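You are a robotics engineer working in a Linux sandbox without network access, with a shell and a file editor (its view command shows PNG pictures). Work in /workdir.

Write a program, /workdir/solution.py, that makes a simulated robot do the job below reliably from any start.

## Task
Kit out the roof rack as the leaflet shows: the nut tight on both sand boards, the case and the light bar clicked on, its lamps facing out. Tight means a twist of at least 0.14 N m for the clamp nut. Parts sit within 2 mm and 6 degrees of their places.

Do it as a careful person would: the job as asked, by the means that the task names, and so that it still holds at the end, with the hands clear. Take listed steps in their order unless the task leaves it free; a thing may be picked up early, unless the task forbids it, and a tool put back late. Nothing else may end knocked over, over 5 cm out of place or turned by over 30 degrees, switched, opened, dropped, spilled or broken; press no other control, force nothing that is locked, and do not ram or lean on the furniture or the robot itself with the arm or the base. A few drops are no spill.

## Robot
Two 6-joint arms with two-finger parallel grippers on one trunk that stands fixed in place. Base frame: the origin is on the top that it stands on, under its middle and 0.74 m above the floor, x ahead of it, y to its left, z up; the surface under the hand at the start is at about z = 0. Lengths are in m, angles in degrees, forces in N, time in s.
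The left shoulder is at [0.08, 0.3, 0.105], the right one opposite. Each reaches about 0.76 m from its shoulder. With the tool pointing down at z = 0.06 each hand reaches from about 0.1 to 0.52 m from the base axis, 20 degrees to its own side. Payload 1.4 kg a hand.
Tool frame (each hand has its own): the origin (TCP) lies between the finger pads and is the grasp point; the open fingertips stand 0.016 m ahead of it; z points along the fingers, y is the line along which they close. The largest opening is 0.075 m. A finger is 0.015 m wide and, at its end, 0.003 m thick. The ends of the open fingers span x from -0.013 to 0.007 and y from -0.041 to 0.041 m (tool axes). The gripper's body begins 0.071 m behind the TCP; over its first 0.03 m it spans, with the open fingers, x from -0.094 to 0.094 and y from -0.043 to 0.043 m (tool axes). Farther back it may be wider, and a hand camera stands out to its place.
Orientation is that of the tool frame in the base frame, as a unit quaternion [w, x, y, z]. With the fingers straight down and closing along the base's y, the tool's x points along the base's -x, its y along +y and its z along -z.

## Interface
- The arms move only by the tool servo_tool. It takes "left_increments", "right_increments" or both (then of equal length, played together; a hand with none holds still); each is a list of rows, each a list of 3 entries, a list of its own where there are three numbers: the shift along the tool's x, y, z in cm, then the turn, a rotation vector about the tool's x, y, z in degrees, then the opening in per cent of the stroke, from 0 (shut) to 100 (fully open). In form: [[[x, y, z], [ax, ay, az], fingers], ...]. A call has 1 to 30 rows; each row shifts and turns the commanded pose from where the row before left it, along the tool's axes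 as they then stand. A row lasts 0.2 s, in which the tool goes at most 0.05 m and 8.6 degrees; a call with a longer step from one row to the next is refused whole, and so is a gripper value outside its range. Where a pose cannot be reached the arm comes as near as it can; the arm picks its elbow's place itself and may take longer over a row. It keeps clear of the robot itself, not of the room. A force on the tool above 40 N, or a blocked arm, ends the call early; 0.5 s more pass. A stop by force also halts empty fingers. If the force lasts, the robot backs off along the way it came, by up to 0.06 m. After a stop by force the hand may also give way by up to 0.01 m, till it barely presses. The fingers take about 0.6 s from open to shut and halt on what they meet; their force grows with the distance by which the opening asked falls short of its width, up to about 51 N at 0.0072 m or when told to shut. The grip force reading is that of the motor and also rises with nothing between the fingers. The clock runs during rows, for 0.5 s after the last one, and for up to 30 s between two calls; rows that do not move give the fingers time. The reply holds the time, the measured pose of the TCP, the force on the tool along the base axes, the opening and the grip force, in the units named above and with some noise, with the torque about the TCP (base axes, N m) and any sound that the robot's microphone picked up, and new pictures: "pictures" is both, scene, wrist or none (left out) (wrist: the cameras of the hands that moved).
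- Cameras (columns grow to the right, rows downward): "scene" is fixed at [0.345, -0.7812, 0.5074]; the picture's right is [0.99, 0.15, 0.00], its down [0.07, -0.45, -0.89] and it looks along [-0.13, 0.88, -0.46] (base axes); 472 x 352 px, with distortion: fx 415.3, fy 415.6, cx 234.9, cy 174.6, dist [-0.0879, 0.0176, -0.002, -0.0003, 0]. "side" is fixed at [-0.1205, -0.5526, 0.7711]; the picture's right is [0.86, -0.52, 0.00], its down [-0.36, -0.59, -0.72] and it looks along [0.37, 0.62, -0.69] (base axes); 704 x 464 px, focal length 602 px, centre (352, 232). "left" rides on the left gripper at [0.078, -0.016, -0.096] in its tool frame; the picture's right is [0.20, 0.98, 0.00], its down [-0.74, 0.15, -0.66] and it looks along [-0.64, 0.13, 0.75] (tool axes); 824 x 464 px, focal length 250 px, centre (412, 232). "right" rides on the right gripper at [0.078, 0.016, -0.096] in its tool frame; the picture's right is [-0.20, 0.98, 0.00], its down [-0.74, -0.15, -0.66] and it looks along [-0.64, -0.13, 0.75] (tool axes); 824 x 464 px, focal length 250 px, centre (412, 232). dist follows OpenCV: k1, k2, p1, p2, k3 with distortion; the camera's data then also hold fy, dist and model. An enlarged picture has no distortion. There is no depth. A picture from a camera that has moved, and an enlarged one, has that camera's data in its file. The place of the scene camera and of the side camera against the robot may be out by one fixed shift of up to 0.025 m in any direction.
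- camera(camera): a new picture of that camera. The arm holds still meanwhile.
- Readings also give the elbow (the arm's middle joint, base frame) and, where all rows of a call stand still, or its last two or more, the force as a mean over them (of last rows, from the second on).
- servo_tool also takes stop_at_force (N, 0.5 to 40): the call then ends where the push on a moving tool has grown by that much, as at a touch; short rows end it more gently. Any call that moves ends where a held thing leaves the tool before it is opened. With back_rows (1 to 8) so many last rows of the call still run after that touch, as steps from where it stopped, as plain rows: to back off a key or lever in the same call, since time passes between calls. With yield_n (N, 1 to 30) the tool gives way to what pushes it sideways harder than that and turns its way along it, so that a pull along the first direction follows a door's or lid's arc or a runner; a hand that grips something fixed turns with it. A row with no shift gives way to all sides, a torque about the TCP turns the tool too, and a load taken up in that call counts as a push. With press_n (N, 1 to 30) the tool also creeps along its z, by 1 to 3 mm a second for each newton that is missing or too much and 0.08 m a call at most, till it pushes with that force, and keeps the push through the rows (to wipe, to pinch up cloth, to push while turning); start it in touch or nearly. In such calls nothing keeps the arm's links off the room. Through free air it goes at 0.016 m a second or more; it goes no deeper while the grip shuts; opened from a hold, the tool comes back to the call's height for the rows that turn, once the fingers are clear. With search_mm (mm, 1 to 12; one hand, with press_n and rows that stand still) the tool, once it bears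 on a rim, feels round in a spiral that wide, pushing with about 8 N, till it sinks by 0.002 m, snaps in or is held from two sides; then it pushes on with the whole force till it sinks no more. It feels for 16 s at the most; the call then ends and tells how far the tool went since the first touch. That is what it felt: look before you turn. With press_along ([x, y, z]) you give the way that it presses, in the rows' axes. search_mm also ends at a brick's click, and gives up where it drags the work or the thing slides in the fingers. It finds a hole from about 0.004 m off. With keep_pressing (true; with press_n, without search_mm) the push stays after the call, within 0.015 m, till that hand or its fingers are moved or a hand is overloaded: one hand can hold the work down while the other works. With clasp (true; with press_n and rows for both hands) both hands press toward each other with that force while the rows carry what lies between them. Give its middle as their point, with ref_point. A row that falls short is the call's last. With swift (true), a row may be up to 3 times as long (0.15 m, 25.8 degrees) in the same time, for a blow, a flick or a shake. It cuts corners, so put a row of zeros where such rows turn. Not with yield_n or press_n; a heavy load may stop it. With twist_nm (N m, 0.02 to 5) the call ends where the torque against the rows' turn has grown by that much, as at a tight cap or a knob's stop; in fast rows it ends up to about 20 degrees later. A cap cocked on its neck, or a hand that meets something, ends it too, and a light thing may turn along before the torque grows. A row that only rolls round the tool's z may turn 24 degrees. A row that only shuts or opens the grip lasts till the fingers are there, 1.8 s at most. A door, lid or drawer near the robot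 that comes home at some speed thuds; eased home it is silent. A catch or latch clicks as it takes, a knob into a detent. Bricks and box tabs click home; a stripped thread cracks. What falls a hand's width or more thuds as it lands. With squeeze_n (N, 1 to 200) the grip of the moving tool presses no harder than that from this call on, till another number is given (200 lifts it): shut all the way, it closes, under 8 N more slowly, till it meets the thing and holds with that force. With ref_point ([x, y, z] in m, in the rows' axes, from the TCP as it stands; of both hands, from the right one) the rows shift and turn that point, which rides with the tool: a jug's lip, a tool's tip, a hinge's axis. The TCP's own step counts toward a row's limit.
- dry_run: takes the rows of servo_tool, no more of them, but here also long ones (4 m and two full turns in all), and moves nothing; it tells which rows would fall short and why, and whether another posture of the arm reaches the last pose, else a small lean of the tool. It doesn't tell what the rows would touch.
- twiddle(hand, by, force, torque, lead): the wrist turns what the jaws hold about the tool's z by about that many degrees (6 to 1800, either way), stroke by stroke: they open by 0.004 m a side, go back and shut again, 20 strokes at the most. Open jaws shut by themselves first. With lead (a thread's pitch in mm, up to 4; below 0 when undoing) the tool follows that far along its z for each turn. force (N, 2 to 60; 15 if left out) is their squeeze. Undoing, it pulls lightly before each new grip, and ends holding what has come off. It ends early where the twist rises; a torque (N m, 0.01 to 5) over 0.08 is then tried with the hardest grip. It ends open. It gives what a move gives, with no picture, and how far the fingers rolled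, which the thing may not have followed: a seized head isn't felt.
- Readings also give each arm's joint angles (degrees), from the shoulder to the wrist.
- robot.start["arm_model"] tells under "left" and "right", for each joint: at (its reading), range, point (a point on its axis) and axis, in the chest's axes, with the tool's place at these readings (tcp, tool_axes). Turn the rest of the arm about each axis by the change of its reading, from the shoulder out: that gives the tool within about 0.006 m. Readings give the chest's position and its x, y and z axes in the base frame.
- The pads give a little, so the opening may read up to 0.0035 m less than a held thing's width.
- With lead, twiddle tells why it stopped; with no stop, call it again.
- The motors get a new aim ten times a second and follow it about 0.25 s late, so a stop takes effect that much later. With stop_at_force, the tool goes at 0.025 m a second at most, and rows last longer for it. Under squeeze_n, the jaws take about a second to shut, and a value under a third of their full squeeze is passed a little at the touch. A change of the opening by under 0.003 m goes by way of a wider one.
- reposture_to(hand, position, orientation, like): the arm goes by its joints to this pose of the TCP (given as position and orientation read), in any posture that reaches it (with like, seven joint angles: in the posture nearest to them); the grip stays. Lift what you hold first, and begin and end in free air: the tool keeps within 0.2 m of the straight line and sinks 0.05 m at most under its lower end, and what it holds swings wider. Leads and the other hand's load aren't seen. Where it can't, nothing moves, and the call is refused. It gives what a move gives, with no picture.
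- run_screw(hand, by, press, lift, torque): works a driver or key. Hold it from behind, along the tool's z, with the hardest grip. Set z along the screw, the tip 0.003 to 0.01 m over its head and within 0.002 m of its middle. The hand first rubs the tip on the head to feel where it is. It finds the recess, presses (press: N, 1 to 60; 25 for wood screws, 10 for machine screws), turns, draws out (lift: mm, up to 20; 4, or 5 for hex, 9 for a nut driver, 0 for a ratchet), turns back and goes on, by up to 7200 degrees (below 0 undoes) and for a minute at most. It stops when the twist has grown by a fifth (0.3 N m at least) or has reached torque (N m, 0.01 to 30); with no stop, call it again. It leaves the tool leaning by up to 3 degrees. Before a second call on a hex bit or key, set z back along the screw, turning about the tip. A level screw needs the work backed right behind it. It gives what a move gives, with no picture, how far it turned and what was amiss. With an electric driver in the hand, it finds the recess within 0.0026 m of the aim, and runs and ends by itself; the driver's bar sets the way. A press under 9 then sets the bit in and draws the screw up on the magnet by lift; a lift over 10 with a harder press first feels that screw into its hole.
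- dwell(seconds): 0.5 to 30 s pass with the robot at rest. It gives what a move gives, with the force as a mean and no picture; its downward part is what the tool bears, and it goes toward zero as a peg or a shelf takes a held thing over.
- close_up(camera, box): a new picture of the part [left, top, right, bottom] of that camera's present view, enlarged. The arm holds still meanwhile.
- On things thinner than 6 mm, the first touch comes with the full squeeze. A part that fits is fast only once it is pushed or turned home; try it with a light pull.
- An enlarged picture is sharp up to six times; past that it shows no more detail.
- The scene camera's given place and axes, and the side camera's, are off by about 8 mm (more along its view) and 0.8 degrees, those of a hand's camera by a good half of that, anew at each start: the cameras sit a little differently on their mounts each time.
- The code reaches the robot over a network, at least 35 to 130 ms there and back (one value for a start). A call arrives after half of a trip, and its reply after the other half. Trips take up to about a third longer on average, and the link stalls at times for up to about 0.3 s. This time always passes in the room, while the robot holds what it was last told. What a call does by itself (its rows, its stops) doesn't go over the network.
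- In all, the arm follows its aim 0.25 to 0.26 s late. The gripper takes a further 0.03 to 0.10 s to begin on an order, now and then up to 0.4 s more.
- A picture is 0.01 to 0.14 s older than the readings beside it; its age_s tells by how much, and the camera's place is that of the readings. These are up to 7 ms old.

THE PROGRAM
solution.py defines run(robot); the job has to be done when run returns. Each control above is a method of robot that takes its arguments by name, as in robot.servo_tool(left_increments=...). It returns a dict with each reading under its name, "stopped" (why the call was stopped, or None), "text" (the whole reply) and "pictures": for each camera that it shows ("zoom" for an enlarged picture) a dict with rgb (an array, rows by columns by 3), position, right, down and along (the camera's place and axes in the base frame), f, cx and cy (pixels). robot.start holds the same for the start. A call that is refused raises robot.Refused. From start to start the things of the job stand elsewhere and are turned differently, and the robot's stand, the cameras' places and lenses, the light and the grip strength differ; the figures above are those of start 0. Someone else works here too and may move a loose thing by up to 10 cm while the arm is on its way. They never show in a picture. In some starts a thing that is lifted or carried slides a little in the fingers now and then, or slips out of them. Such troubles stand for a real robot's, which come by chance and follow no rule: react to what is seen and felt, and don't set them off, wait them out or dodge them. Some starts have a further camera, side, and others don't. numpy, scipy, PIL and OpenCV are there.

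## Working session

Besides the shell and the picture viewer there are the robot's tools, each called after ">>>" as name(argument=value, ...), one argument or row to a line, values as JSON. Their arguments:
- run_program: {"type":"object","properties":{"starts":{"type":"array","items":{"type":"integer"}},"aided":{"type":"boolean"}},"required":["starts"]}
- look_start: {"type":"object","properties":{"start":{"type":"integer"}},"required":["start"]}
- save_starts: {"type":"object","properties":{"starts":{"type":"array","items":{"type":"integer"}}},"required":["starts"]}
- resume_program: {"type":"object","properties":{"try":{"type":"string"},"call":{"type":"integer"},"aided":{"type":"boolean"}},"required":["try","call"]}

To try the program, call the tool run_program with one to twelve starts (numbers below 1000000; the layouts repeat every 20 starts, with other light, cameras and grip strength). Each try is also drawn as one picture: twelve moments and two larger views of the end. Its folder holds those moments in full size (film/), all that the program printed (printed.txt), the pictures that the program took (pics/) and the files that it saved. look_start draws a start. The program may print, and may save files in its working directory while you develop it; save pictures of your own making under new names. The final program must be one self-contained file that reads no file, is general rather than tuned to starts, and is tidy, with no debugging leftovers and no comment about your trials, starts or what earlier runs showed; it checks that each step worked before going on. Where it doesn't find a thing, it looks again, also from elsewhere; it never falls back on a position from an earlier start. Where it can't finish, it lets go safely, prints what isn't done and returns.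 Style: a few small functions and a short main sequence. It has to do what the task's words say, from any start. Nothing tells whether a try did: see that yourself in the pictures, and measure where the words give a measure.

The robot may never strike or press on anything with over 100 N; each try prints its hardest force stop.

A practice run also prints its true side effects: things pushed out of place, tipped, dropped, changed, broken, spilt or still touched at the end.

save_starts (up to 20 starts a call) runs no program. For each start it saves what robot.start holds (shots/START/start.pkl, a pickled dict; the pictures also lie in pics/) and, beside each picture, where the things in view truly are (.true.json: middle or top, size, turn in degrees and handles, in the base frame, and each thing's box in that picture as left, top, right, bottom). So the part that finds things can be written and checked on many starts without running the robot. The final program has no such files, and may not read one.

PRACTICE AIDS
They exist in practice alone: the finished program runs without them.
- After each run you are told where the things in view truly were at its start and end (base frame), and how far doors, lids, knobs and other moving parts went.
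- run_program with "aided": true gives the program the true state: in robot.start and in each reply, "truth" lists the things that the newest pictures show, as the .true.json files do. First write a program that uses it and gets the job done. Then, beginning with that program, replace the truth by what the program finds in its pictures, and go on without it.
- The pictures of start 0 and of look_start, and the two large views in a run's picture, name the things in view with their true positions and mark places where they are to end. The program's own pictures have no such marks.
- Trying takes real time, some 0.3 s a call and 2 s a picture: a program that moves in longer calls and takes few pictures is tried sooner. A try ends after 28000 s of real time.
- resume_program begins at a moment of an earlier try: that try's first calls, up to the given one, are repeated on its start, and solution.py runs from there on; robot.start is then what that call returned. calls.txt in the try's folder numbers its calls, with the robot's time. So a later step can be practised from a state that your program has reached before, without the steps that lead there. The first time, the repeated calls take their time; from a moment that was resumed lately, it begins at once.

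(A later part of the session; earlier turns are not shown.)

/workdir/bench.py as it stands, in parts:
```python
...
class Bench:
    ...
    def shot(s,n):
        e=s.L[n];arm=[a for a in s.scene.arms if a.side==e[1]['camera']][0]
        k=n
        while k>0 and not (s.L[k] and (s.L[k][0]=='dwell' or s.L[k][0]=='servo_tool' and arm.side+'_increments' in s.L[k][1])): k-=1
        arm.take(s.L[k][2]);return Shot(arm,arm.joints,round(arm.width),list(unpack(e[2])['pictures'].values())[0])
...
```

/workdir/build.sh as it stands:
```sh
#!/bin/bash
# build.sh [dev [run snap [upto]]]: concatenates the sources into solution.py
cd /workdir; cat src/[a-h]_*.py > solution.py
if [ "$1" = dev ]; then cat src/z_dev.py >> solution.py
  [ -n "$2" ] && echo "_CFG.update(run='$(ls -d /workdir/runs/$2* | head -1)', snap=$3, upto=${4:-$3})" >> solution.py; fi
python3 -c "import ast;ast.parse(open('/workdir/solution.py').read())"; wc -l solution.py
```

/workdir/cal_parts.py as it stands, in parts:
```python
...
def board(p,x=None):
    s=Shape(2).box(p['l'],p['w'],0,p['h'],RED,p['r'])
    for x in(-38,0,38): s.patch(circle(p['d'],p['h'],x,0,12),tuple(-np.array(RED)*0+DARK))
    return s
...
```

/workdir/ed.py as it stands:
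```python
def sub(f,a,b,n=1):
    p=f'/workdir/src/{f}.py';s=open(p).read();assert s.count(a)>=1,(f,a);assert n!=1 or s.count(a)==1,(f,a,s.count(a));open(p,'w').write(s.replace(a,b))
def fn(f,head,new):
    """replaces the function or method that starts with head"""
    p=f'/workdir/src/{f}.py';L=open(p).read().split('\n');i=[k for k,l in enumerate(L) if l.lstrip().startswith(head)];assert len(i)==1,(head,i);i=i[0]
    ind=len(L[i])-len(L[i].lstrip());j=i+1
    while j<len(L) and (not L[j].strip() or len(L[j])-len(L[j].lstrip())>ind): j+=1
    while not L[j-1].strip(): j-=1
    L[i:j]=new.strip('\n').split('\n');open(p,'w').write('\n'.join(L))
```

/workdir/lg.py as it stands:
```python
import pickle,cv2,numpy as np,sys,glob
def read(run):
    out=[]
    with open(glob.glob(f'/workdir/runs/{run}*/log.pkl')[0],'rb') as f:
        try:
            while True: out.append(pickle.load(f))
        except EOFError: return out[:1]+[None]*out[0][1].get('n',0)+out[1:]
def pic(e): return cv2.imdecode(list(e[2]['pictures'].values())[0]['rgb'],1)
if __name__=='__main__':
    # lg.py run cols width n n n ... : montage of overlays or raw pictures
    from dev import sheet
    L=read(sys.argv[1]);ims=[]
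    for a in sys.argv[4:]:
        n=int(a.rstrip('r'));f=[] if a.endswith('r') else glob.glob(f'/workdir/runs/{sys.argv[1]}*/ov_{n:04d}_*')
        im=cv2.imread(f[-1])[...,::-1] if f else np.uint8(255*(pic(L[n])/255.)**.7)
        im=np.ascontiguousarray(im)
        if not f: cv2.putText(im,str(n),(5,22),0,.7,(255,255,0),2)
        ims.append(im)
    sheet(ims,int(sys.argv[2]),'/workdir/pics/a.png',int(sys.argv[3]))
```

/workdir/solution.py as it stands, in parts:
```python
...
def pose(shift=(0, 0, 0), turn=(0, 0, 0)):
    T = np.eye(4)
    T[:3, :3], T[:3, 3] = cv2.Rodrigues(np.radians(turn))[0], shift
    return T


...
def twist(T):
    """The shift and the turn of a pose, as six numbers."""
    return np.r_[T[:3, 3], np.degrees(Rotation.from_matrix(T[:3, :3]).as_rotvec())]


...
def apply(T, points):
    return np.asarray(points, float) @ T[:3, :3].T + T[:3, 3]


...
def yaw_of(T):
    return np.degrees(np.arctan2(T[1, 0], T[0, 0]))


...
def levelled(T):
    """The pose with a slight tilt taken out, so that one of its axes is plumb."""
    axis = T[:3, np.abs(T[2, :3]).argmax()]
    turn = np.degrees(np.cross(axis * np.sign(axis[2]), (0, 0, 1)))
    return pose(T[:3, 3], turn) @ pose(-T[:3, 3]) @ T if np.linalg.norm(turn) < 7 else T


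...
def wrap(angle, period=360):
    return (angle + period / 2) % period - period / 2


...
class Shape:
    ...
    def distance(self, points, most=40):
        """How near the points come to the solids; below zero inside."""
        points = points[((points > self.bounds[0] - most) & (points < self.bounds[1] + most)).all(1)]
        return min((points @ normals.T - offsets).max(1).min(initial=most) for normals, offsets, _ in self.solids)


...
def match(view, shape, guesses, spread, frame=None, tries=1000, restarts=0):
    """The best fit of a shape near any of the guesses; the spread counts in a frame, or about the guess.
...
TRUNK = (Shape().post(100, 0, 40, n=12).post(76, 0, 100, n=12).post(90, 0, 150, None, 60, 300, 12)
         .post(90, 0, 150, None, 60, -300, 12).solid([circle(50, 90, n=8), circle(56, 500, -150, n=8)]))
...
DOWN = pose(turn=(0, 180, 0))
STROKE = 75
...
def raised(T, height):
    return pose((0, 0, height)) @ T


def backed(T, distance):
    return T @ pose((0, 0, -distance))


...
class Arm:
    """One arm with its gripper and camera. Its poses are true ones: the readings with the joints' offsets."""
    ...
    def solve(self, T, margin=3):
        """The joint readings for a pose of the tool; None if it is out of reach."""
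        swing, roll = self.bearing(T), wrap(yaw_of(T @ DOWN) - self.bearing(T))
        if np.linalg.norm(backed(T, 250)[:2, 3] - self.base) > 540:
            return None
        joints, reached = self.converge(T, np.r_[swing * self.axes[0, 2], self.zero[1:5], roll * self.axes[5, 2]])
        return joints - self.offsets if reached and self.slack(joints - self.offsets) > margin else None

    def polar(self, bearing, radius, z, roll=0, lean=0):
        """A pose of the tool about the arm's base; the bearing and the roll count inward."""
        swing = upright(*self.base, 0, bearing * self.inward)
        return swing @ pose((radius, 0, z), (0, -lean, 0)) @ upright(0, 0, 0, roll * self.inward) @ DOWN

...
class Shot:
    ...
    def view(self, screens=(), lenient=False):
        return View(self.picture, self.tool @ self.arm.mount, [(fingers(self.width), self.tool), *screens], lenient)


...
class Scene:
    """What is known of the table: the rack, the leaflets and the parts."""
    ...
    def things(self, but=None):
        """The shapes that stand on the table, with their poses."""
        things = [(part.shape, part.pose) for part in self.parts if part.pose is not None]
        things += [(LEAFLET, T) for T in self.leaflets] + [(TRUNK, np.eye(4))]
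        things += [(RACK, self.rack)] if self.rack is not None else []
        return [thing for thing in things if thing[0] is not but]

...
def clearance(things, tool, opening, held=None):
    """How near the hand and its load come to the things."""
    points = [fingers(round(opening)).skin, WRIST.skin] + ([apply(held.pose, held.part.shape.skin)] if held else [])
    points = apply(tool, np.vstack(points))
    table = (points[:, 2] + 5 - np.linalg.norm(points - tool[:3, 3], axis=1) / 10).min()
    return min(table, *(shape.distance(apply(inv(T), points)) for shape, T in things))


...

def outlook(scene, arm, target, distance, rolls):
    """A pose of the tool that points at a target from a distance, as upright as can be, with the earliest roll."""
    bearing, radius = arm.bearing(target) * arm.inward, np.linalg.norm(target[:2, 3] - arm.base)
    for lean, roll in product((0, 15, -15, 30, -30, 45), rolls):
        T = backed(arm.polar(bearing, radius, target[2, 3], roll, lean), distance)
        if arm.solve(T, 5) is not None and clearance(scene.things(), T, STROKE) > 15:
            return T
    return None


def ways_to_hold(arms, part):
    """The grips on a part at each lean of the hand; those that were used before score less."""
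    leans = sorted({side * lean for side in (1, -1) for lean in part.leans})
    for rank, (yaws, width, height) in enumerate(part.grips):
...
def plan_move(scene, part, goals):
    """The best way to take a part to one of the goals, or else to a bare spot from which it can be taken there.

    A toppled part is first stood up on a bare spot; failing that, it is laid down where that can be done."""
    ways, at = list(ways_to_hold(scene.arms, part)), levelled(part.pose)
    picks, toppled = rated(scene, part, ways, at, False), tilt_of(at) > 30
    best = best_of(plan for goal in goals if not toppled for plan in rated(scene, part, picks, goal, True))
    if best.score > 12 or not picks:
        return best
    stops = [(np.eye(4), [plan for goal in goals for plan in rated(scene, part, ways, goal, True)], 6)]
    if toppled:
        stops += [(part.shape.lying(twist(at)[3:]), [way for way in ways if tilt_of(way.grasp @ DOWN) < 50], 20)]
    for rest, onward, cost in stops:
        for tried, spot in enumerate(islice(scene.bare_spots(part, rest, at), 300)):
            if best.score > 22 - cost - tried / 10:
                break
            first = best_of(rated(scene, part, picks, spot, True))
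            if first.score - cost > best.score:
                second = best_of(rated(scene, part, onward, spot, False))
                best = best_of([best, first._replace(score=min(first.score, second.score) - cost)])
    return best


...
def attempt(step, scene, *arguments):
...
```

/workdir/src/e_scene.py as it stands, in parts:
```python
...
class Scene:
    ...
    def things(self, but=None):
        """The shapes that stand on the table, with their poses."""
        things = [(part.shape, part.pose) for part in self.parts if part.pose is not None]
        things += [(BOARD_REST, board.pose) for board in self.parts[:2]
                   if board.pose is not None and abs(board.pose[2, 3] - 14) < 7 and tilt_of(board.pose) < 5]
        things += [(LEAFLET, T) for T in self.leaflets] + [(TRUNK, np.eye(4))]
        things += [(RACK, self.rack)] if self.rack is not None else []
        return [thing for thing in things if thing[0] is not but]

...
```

View /workdir/pics/a.png

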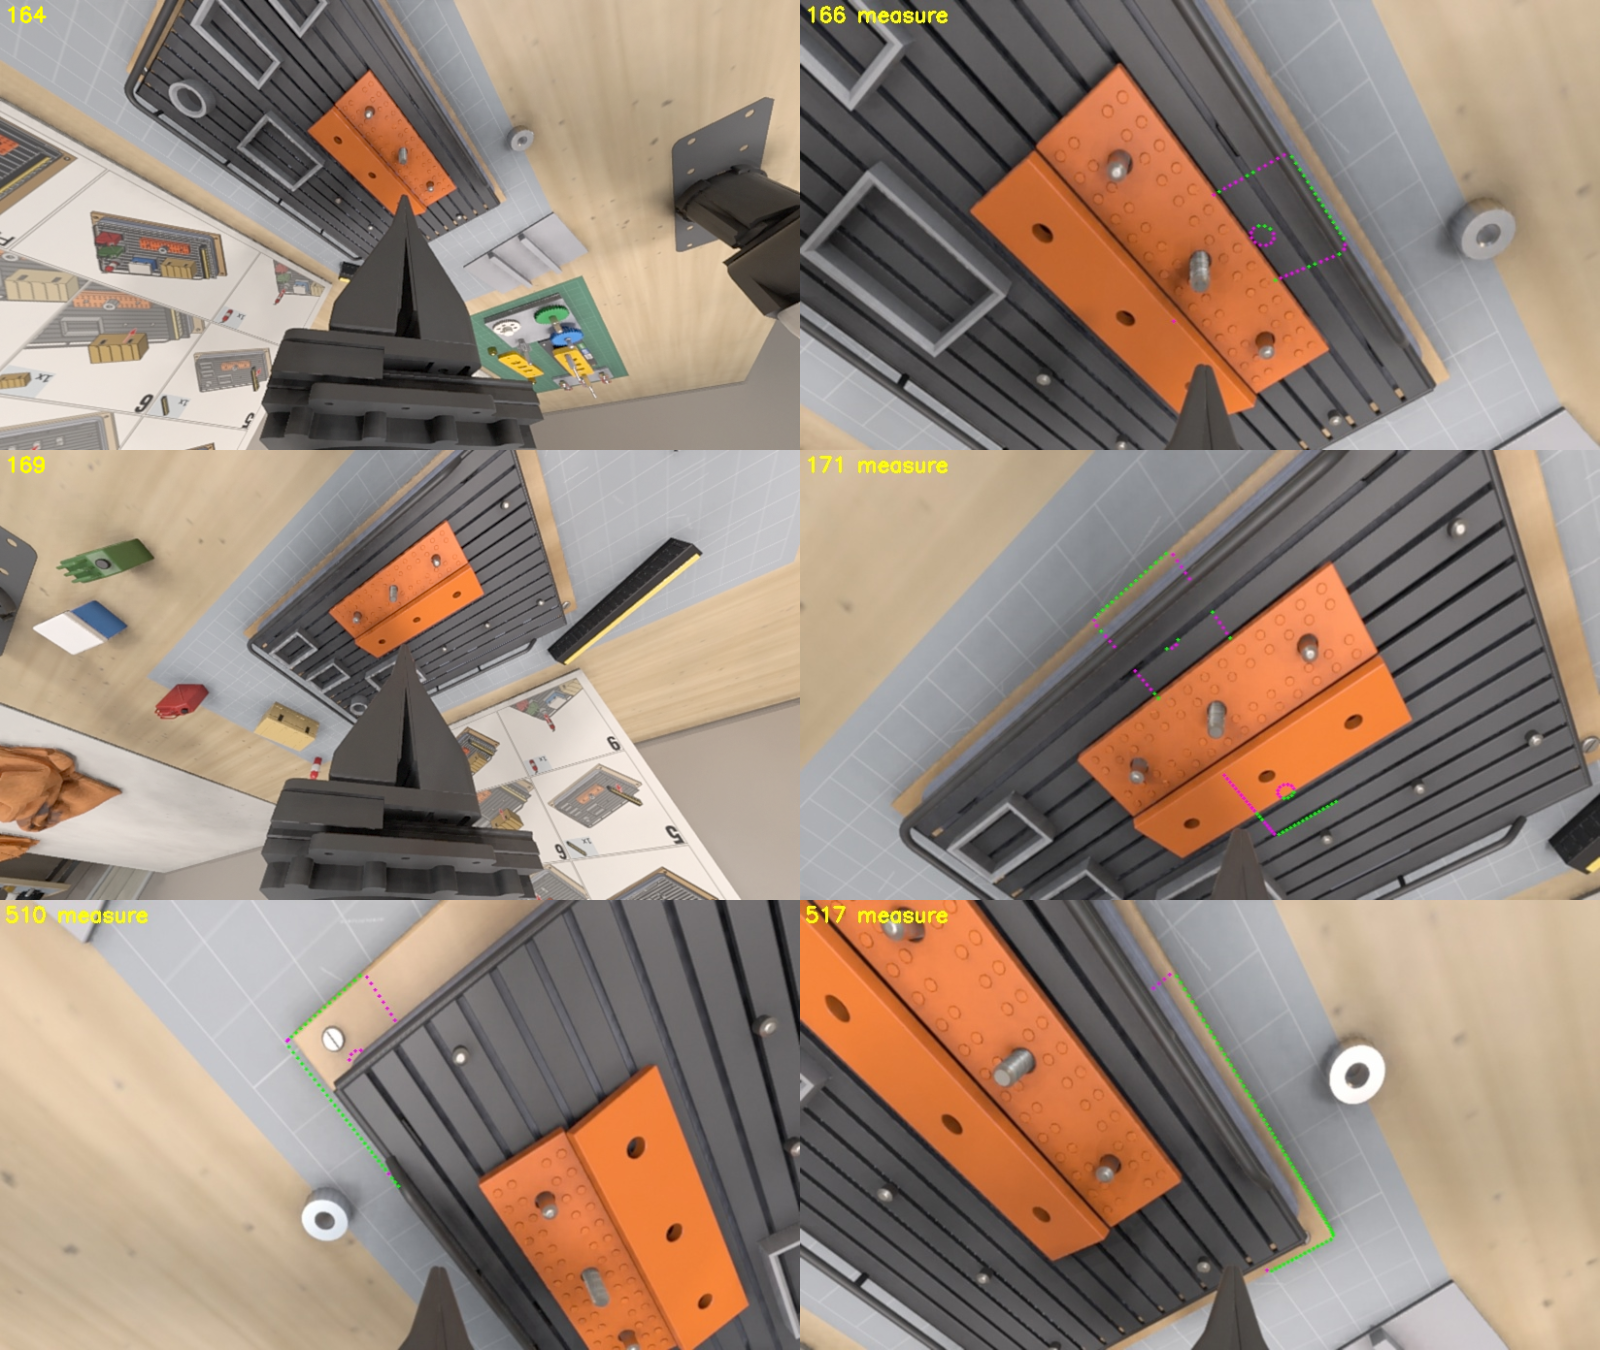

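```bash
cd /workdir; for r in 023_start67 026_start73 026_start76 028_start81 028_start83 028_start87 028_start89; do echo == $r; grep -B3 -A8 "! travel.*slipped" runs/$r/log.txt | grep "CALL\|measure\|load share" | cut -c1-330; done; grep -l thud runs/0*/log.txt
```

```text
== 023_start67
[99|997s]    load share 0.87 n 80 tool in part [   1.8    0.1   18.   -19.7    0.3 -178.6] w 31.6
[100|1007s]    CALL servo_tool {} t 223.1 [([0.2923, -0.0627, 0.0889], [2.9, -3.6, 0.1], 0.01, -33.1)] | stopped: stopped in row 18 (left hand): the held thing left the tool; the commanded pose is now the measured one | stopped in row 18 (left hand): the held thing left the tool; the commanded pose is now the measured one
[146|1141s]    measure share 0.94 n 15 [ 293.2 -215.4   -0.1   -0.1   -0.   179.7] True
== 026_start73
[101|629s]    load share 0.89 n 85 seen 0.76 tool in part [ -1.7   0.1  17.   -0.6 -12.1   0. ] w 31.5
[102|634s]    CALL servo_tool {} t 194.4 [([0.3094, 0.1038, 0.1671], [1.7, -1.4, 0.8], 0.01, 13.0)] | stopped: stopped in row 12 (left hand): the held thing left the tool; the commanded pose is now the measured one | heard: thud / stopped in row 12 (left hand): the held thing left the tool; the commanded pose is now the measured
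[105|646s]    measure share 0.00 n 1 seen 1.00 [310.3  99.2  30.4   0.    0.4   0.3] False
[165|838s]    measure share 0.91 n 85 seen 0.58 [292.  -65.2  33.   -0.6   0.4  89.1] True
[167|847s]    measure share 1.00 n 19 seen 0.11 [293.3 -63.1  34.1   0.2   0.2  89.6] False
== 026_start76
[290|1409s]    load share 0.82 n 64 seen 0.76 tool in part [ 1.3  1.5 18.3 -3.2  2.  90.1] w 21.1
[291|1411s]    CALL servo_tool {} t 604.5 [([0.3875, -0.2398, 0.1092], [-4.3, -1.0, -2.9], -0.11, -73.9)] | stopped: stopped in row 4 (right hand): the held thing left the tool; the commanded pose is now the measured one | stopped in row 4 (right hand): the held thing left the tool; the commanded pose is now the measured one
[294|1429s]    measure share 0.85 n 91 seen 1.00 [ 381.7 -238.8   46.3   -3.6   -1.4   -0.1] True
[296|1462s]    measure share 0.81 n 78 seen 1.00 [ 378.  -248.    41.6   -4.7    5.1   -0.2] True
== 028_start81
[147|759s]    load share 1.00 n 92 seen 0.73 tool in part [ -1.3   0.1  16.5  -0.4 -11.4  -0. ] w 31.4
[148|766s]    CALL servo_tool {} t 251.0 [([0.3086, -0.0208, 0.155], [6.4, -8.1, 4.2], -0.05, -16.9)] | stopped: stopped in row 20 (left hand): the held thing left the tool; the commanded pose is now the measured one | heard: thud / stopped in row 20 (left hand): the held thing left the tool; the commanded pose is now the measur
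[154|785s]    measure share 1.00 n 147 seen 1.00 [322.4  -2.1  36.7 -19.7   2.4 -10.6] True
[160|830s]    measure share 0.98 n 60 seen 0.93 [326.3  -5.3  35.  -20.6   1.5 -10.5] True
== 028_start83
[101|633s]    load share 1.00 n 106 seen 0.72 tool in part [ 0.2  0.1 17.3 -0.7  0.4  0.1] w 31.4
[102|637s]    CALL servo_tool {} t 177.7 [([0.2753, 0.231, 0.1492], [3.4, -1.5, 1.5], -0.03, 13.5)] | stopped: stopped in row 8 (left hand): the held thing left the tool; the commanded pose is now the measured one | stopped in row 8 (left hand): the held thing left the tool; the commanded pose is now the measured one
[107|653s]    measure share 0.93 n 155 seen 1.00 [260.7 255.4   9.9   3.   -2.   13.3] True
[110|662s]    measure share 1.00 n 121 seen 1.00 [260.3 257.5  12.1   0.7  -0.1  13.3] True
[159|783s]    load share 1.00 n 107 seen 0.73 tool in part [-0.1  0.  15.5 -0.4  0.2  0.1] w 31.5
[161|795s]    CALL servo_tool {} t 258.7 [([0.2884, 0.0298, 0.0901], [1.5, -3.0, 1.1], 0.0, -35.9)] | stopped: stopped in row 1 (left hand): the held thing left the tool; the commanded pose is now the measured one | stopped in row 1 (left hand): the held thing left the tool; the commanded pose is now the measured one
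[161|795s]   ! travel the left arm was stopped: stopped in row 1 (left hand): the held thing left the tool; the commanded pose is now the measured one
[161|795s]   ! inspect the left arm was stopped: stopped in row 1 (left hand): the held thing left the tool; the commanded pose is now the measured one
[161|795s]   ! find the left arm was stopped: stopped in row 1 (left hand): the held thing left the tool; the commanded pose is now the measured one
[166|818s]    measure share 0.49 n 21 seen 0.31 [299.9  40.4  30.6  -3.2  23.    0.5] False
== 028_start87
[107|648s]    load share 0.98 n 104 seen 0.73 tool in part [ -0.6  -0.1  17.5   0.8  -0.4 179.8] w 31.4
[108|660s]    CALL servo_tool {} t 208.7 [([0.2909, -0.0561, 0.0885], [-2.5, -3.0, -3.6], -0.07, -42.4)] | stopped: stopped in row 23 (right hand): the held thing left the tool; the commanded pose is now the measured one | stopped in row 23 (right hand): the held thing left the tool; the commanded pose is now the measured one
[113|671s]    measure share 1.00 n 126 seen 0.78 [316.6 -67.6  29.3   0.6  -0.5  90.6] True
[118|685s]    CALL dwell {'seconds': 0.7} t 225.8 [] | stopped: None | 
== 028_start89
[362|1320s]    load share 0.89 n 65 seen 0.77 tool in part [ -3.3  -0.1  23.    0.3 -10.7  -0.1] w 15.6
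[363|1323s]    CALL servo_tool {} t 628.7 [([0.5057, 0.3342, 0.1507], [-0.6, 0.6, -0.1], 0.0, 21.9)] | stopped: stopped in row 8 (left hand): the held thing left the tool; the commanded pose is now the measured one | stopped in row 8 (left hand): the held thing left the tool; the commanded pose is now the measured one
[368|1333s]    measure share 0.97 n 154 seen 1.00 [510.1 334.7  -0.3   0.6   0.7  22.5] True
[371|1339s]    measure share 0.92 n 75 seen 1.00 [510.5 336.   -2.   -0.3  -0.3  23.4] True
runs/026_start73/log.txt
runs/028_start81/log.txt
```

```bash
cd /workdir; cat > e5.py <<'E'
from ed import *
sub('e_scene',"abs(board.pose[2, 3] - 14) < 7 and","4 < board.pose[2, 3] < 22 and")
sub('f_plan','''    ways, at = list(ways_to_hold(scene.arms, part)), levelled(part.pose)
''','''    ways, at = list(ways_to_hold(scene.arms, part)), levelled(part.pose)
    at = raised(at, max(0, -apply(at, part.shape.skin)[:, 2].min()))
''')
fn('f_plan','def outlook','''
def outlook(scene, arm, target, distance, rolls):
    """A pose of the tool that points at a target from a distance, as upright as can be, with the earliest roll.

    If it can, the camera looks past the robot's own body."""
    bearing, radius = arm.bearing(target) * arm.inward, np.linalg.norm(target[:2, 3] - arm.base)
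    for margin, lean, roll in product((20, -np.inf), (0, 15, -15, 30, -30, 45), rolls):
        T = backed(arm.polar(bearing, radius, target[2, 3], roll, lean), distance)
        if (TRUNK.distance(np.linspace((T @ arm.mount)[:3, 3], target[:3, 3], 12)) > margin
                and arm.solve(T, 5) is not None and clearance(scene.things(), T, STROKE) > 15):
            return T
    return None
''')
E
python3 e5.py; cat > t65.py <<'E'
from bench import *
import re
B=Bench('028_start84',439);sc=B.scene;part=sc.parts[5];part.pose=pose((156.7,-274.7,1.3),(0,0,113))
for side in (0,70,-70):
    arm=sc.arms[0];aslant = (yaw_of(part.pose) + 45 - arm.bearing(part.pose)) * arm.inward
    rolls = sorted(range(-105, 106, 15), key=lambda roll: abs(wrap(roll - aslant, 90)) + abs(roll - side) / 8)
    T=outlook(sc, arm, raised(part.pose, part.size[2]), 65, rolls);print(twist(T@DOWN),(T@arm.mount)[:3,3],arm.solve(T))
p=plan_move(sc,part,[sc.rack@x for x in part.places]);print(round(p.score,1),p.arm and (p.arm.side,twist(p.grasp@DOWN),p.goal[:3,3]))
v=B.shot(445).view(sc.things(part.shape));f=match(v,part.shape,[part.pose],(4,4,4,1.5,1.5,6),restarts=60);print(f[1:],twist(f.pose))
E
python3 t65.py
cat > x_few.py <<'E'


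_kit = kit


def _run(robot):
    scene = Scene([Arm(robot, "right"), Arm(robot, "left")])
    attempt(survey, scene)
    for part in scene.parts[:3]:
        for k in range(3):
            if not part.done and not part.searches and (part.name != 'clamp nut'):
                attempt(mount, scene, part)
            for arm in scene.arms:
                if arm.held:
                    attempt(put_down, scene, arm)
    print([p.done for p in scene.parts[:2]])
E
./build.sh dev; cat x_few.py >> solution.py
```

```text
[ 173.  -270.4   96.2   -5.7   13.9  -15.3] [ 124.  -228.5  203.8] [  6.4 -11.3 125.9  82.6  89.9  25. ]
[ 173.  -270.4   96.2   -5.7   13.9  -15.3] [ 124.  -228.5  203.8] [  6.4 -11.3 125.9  82.6  89.9  25. ]
[ 173.  -270.4   96.2   -5.7   13.9  -15.3] [ 124.  -228.5  203.8] [  6.4 -11.3 125.9  82.6  89.9  25. ]
7.9 ('right', array([ -0. ,  -6.6,  31.9,  29.7,  29.7, -86.4]), array([ 194., -444.,    0.]))
(np.float64(0.9926443975223106), np.float64(25.535249619560307), np.float64(0.19117647058823528)) [ 156.8 -274.6    1.4   -0.3    0.3  113.2]
1533 solution.py
```

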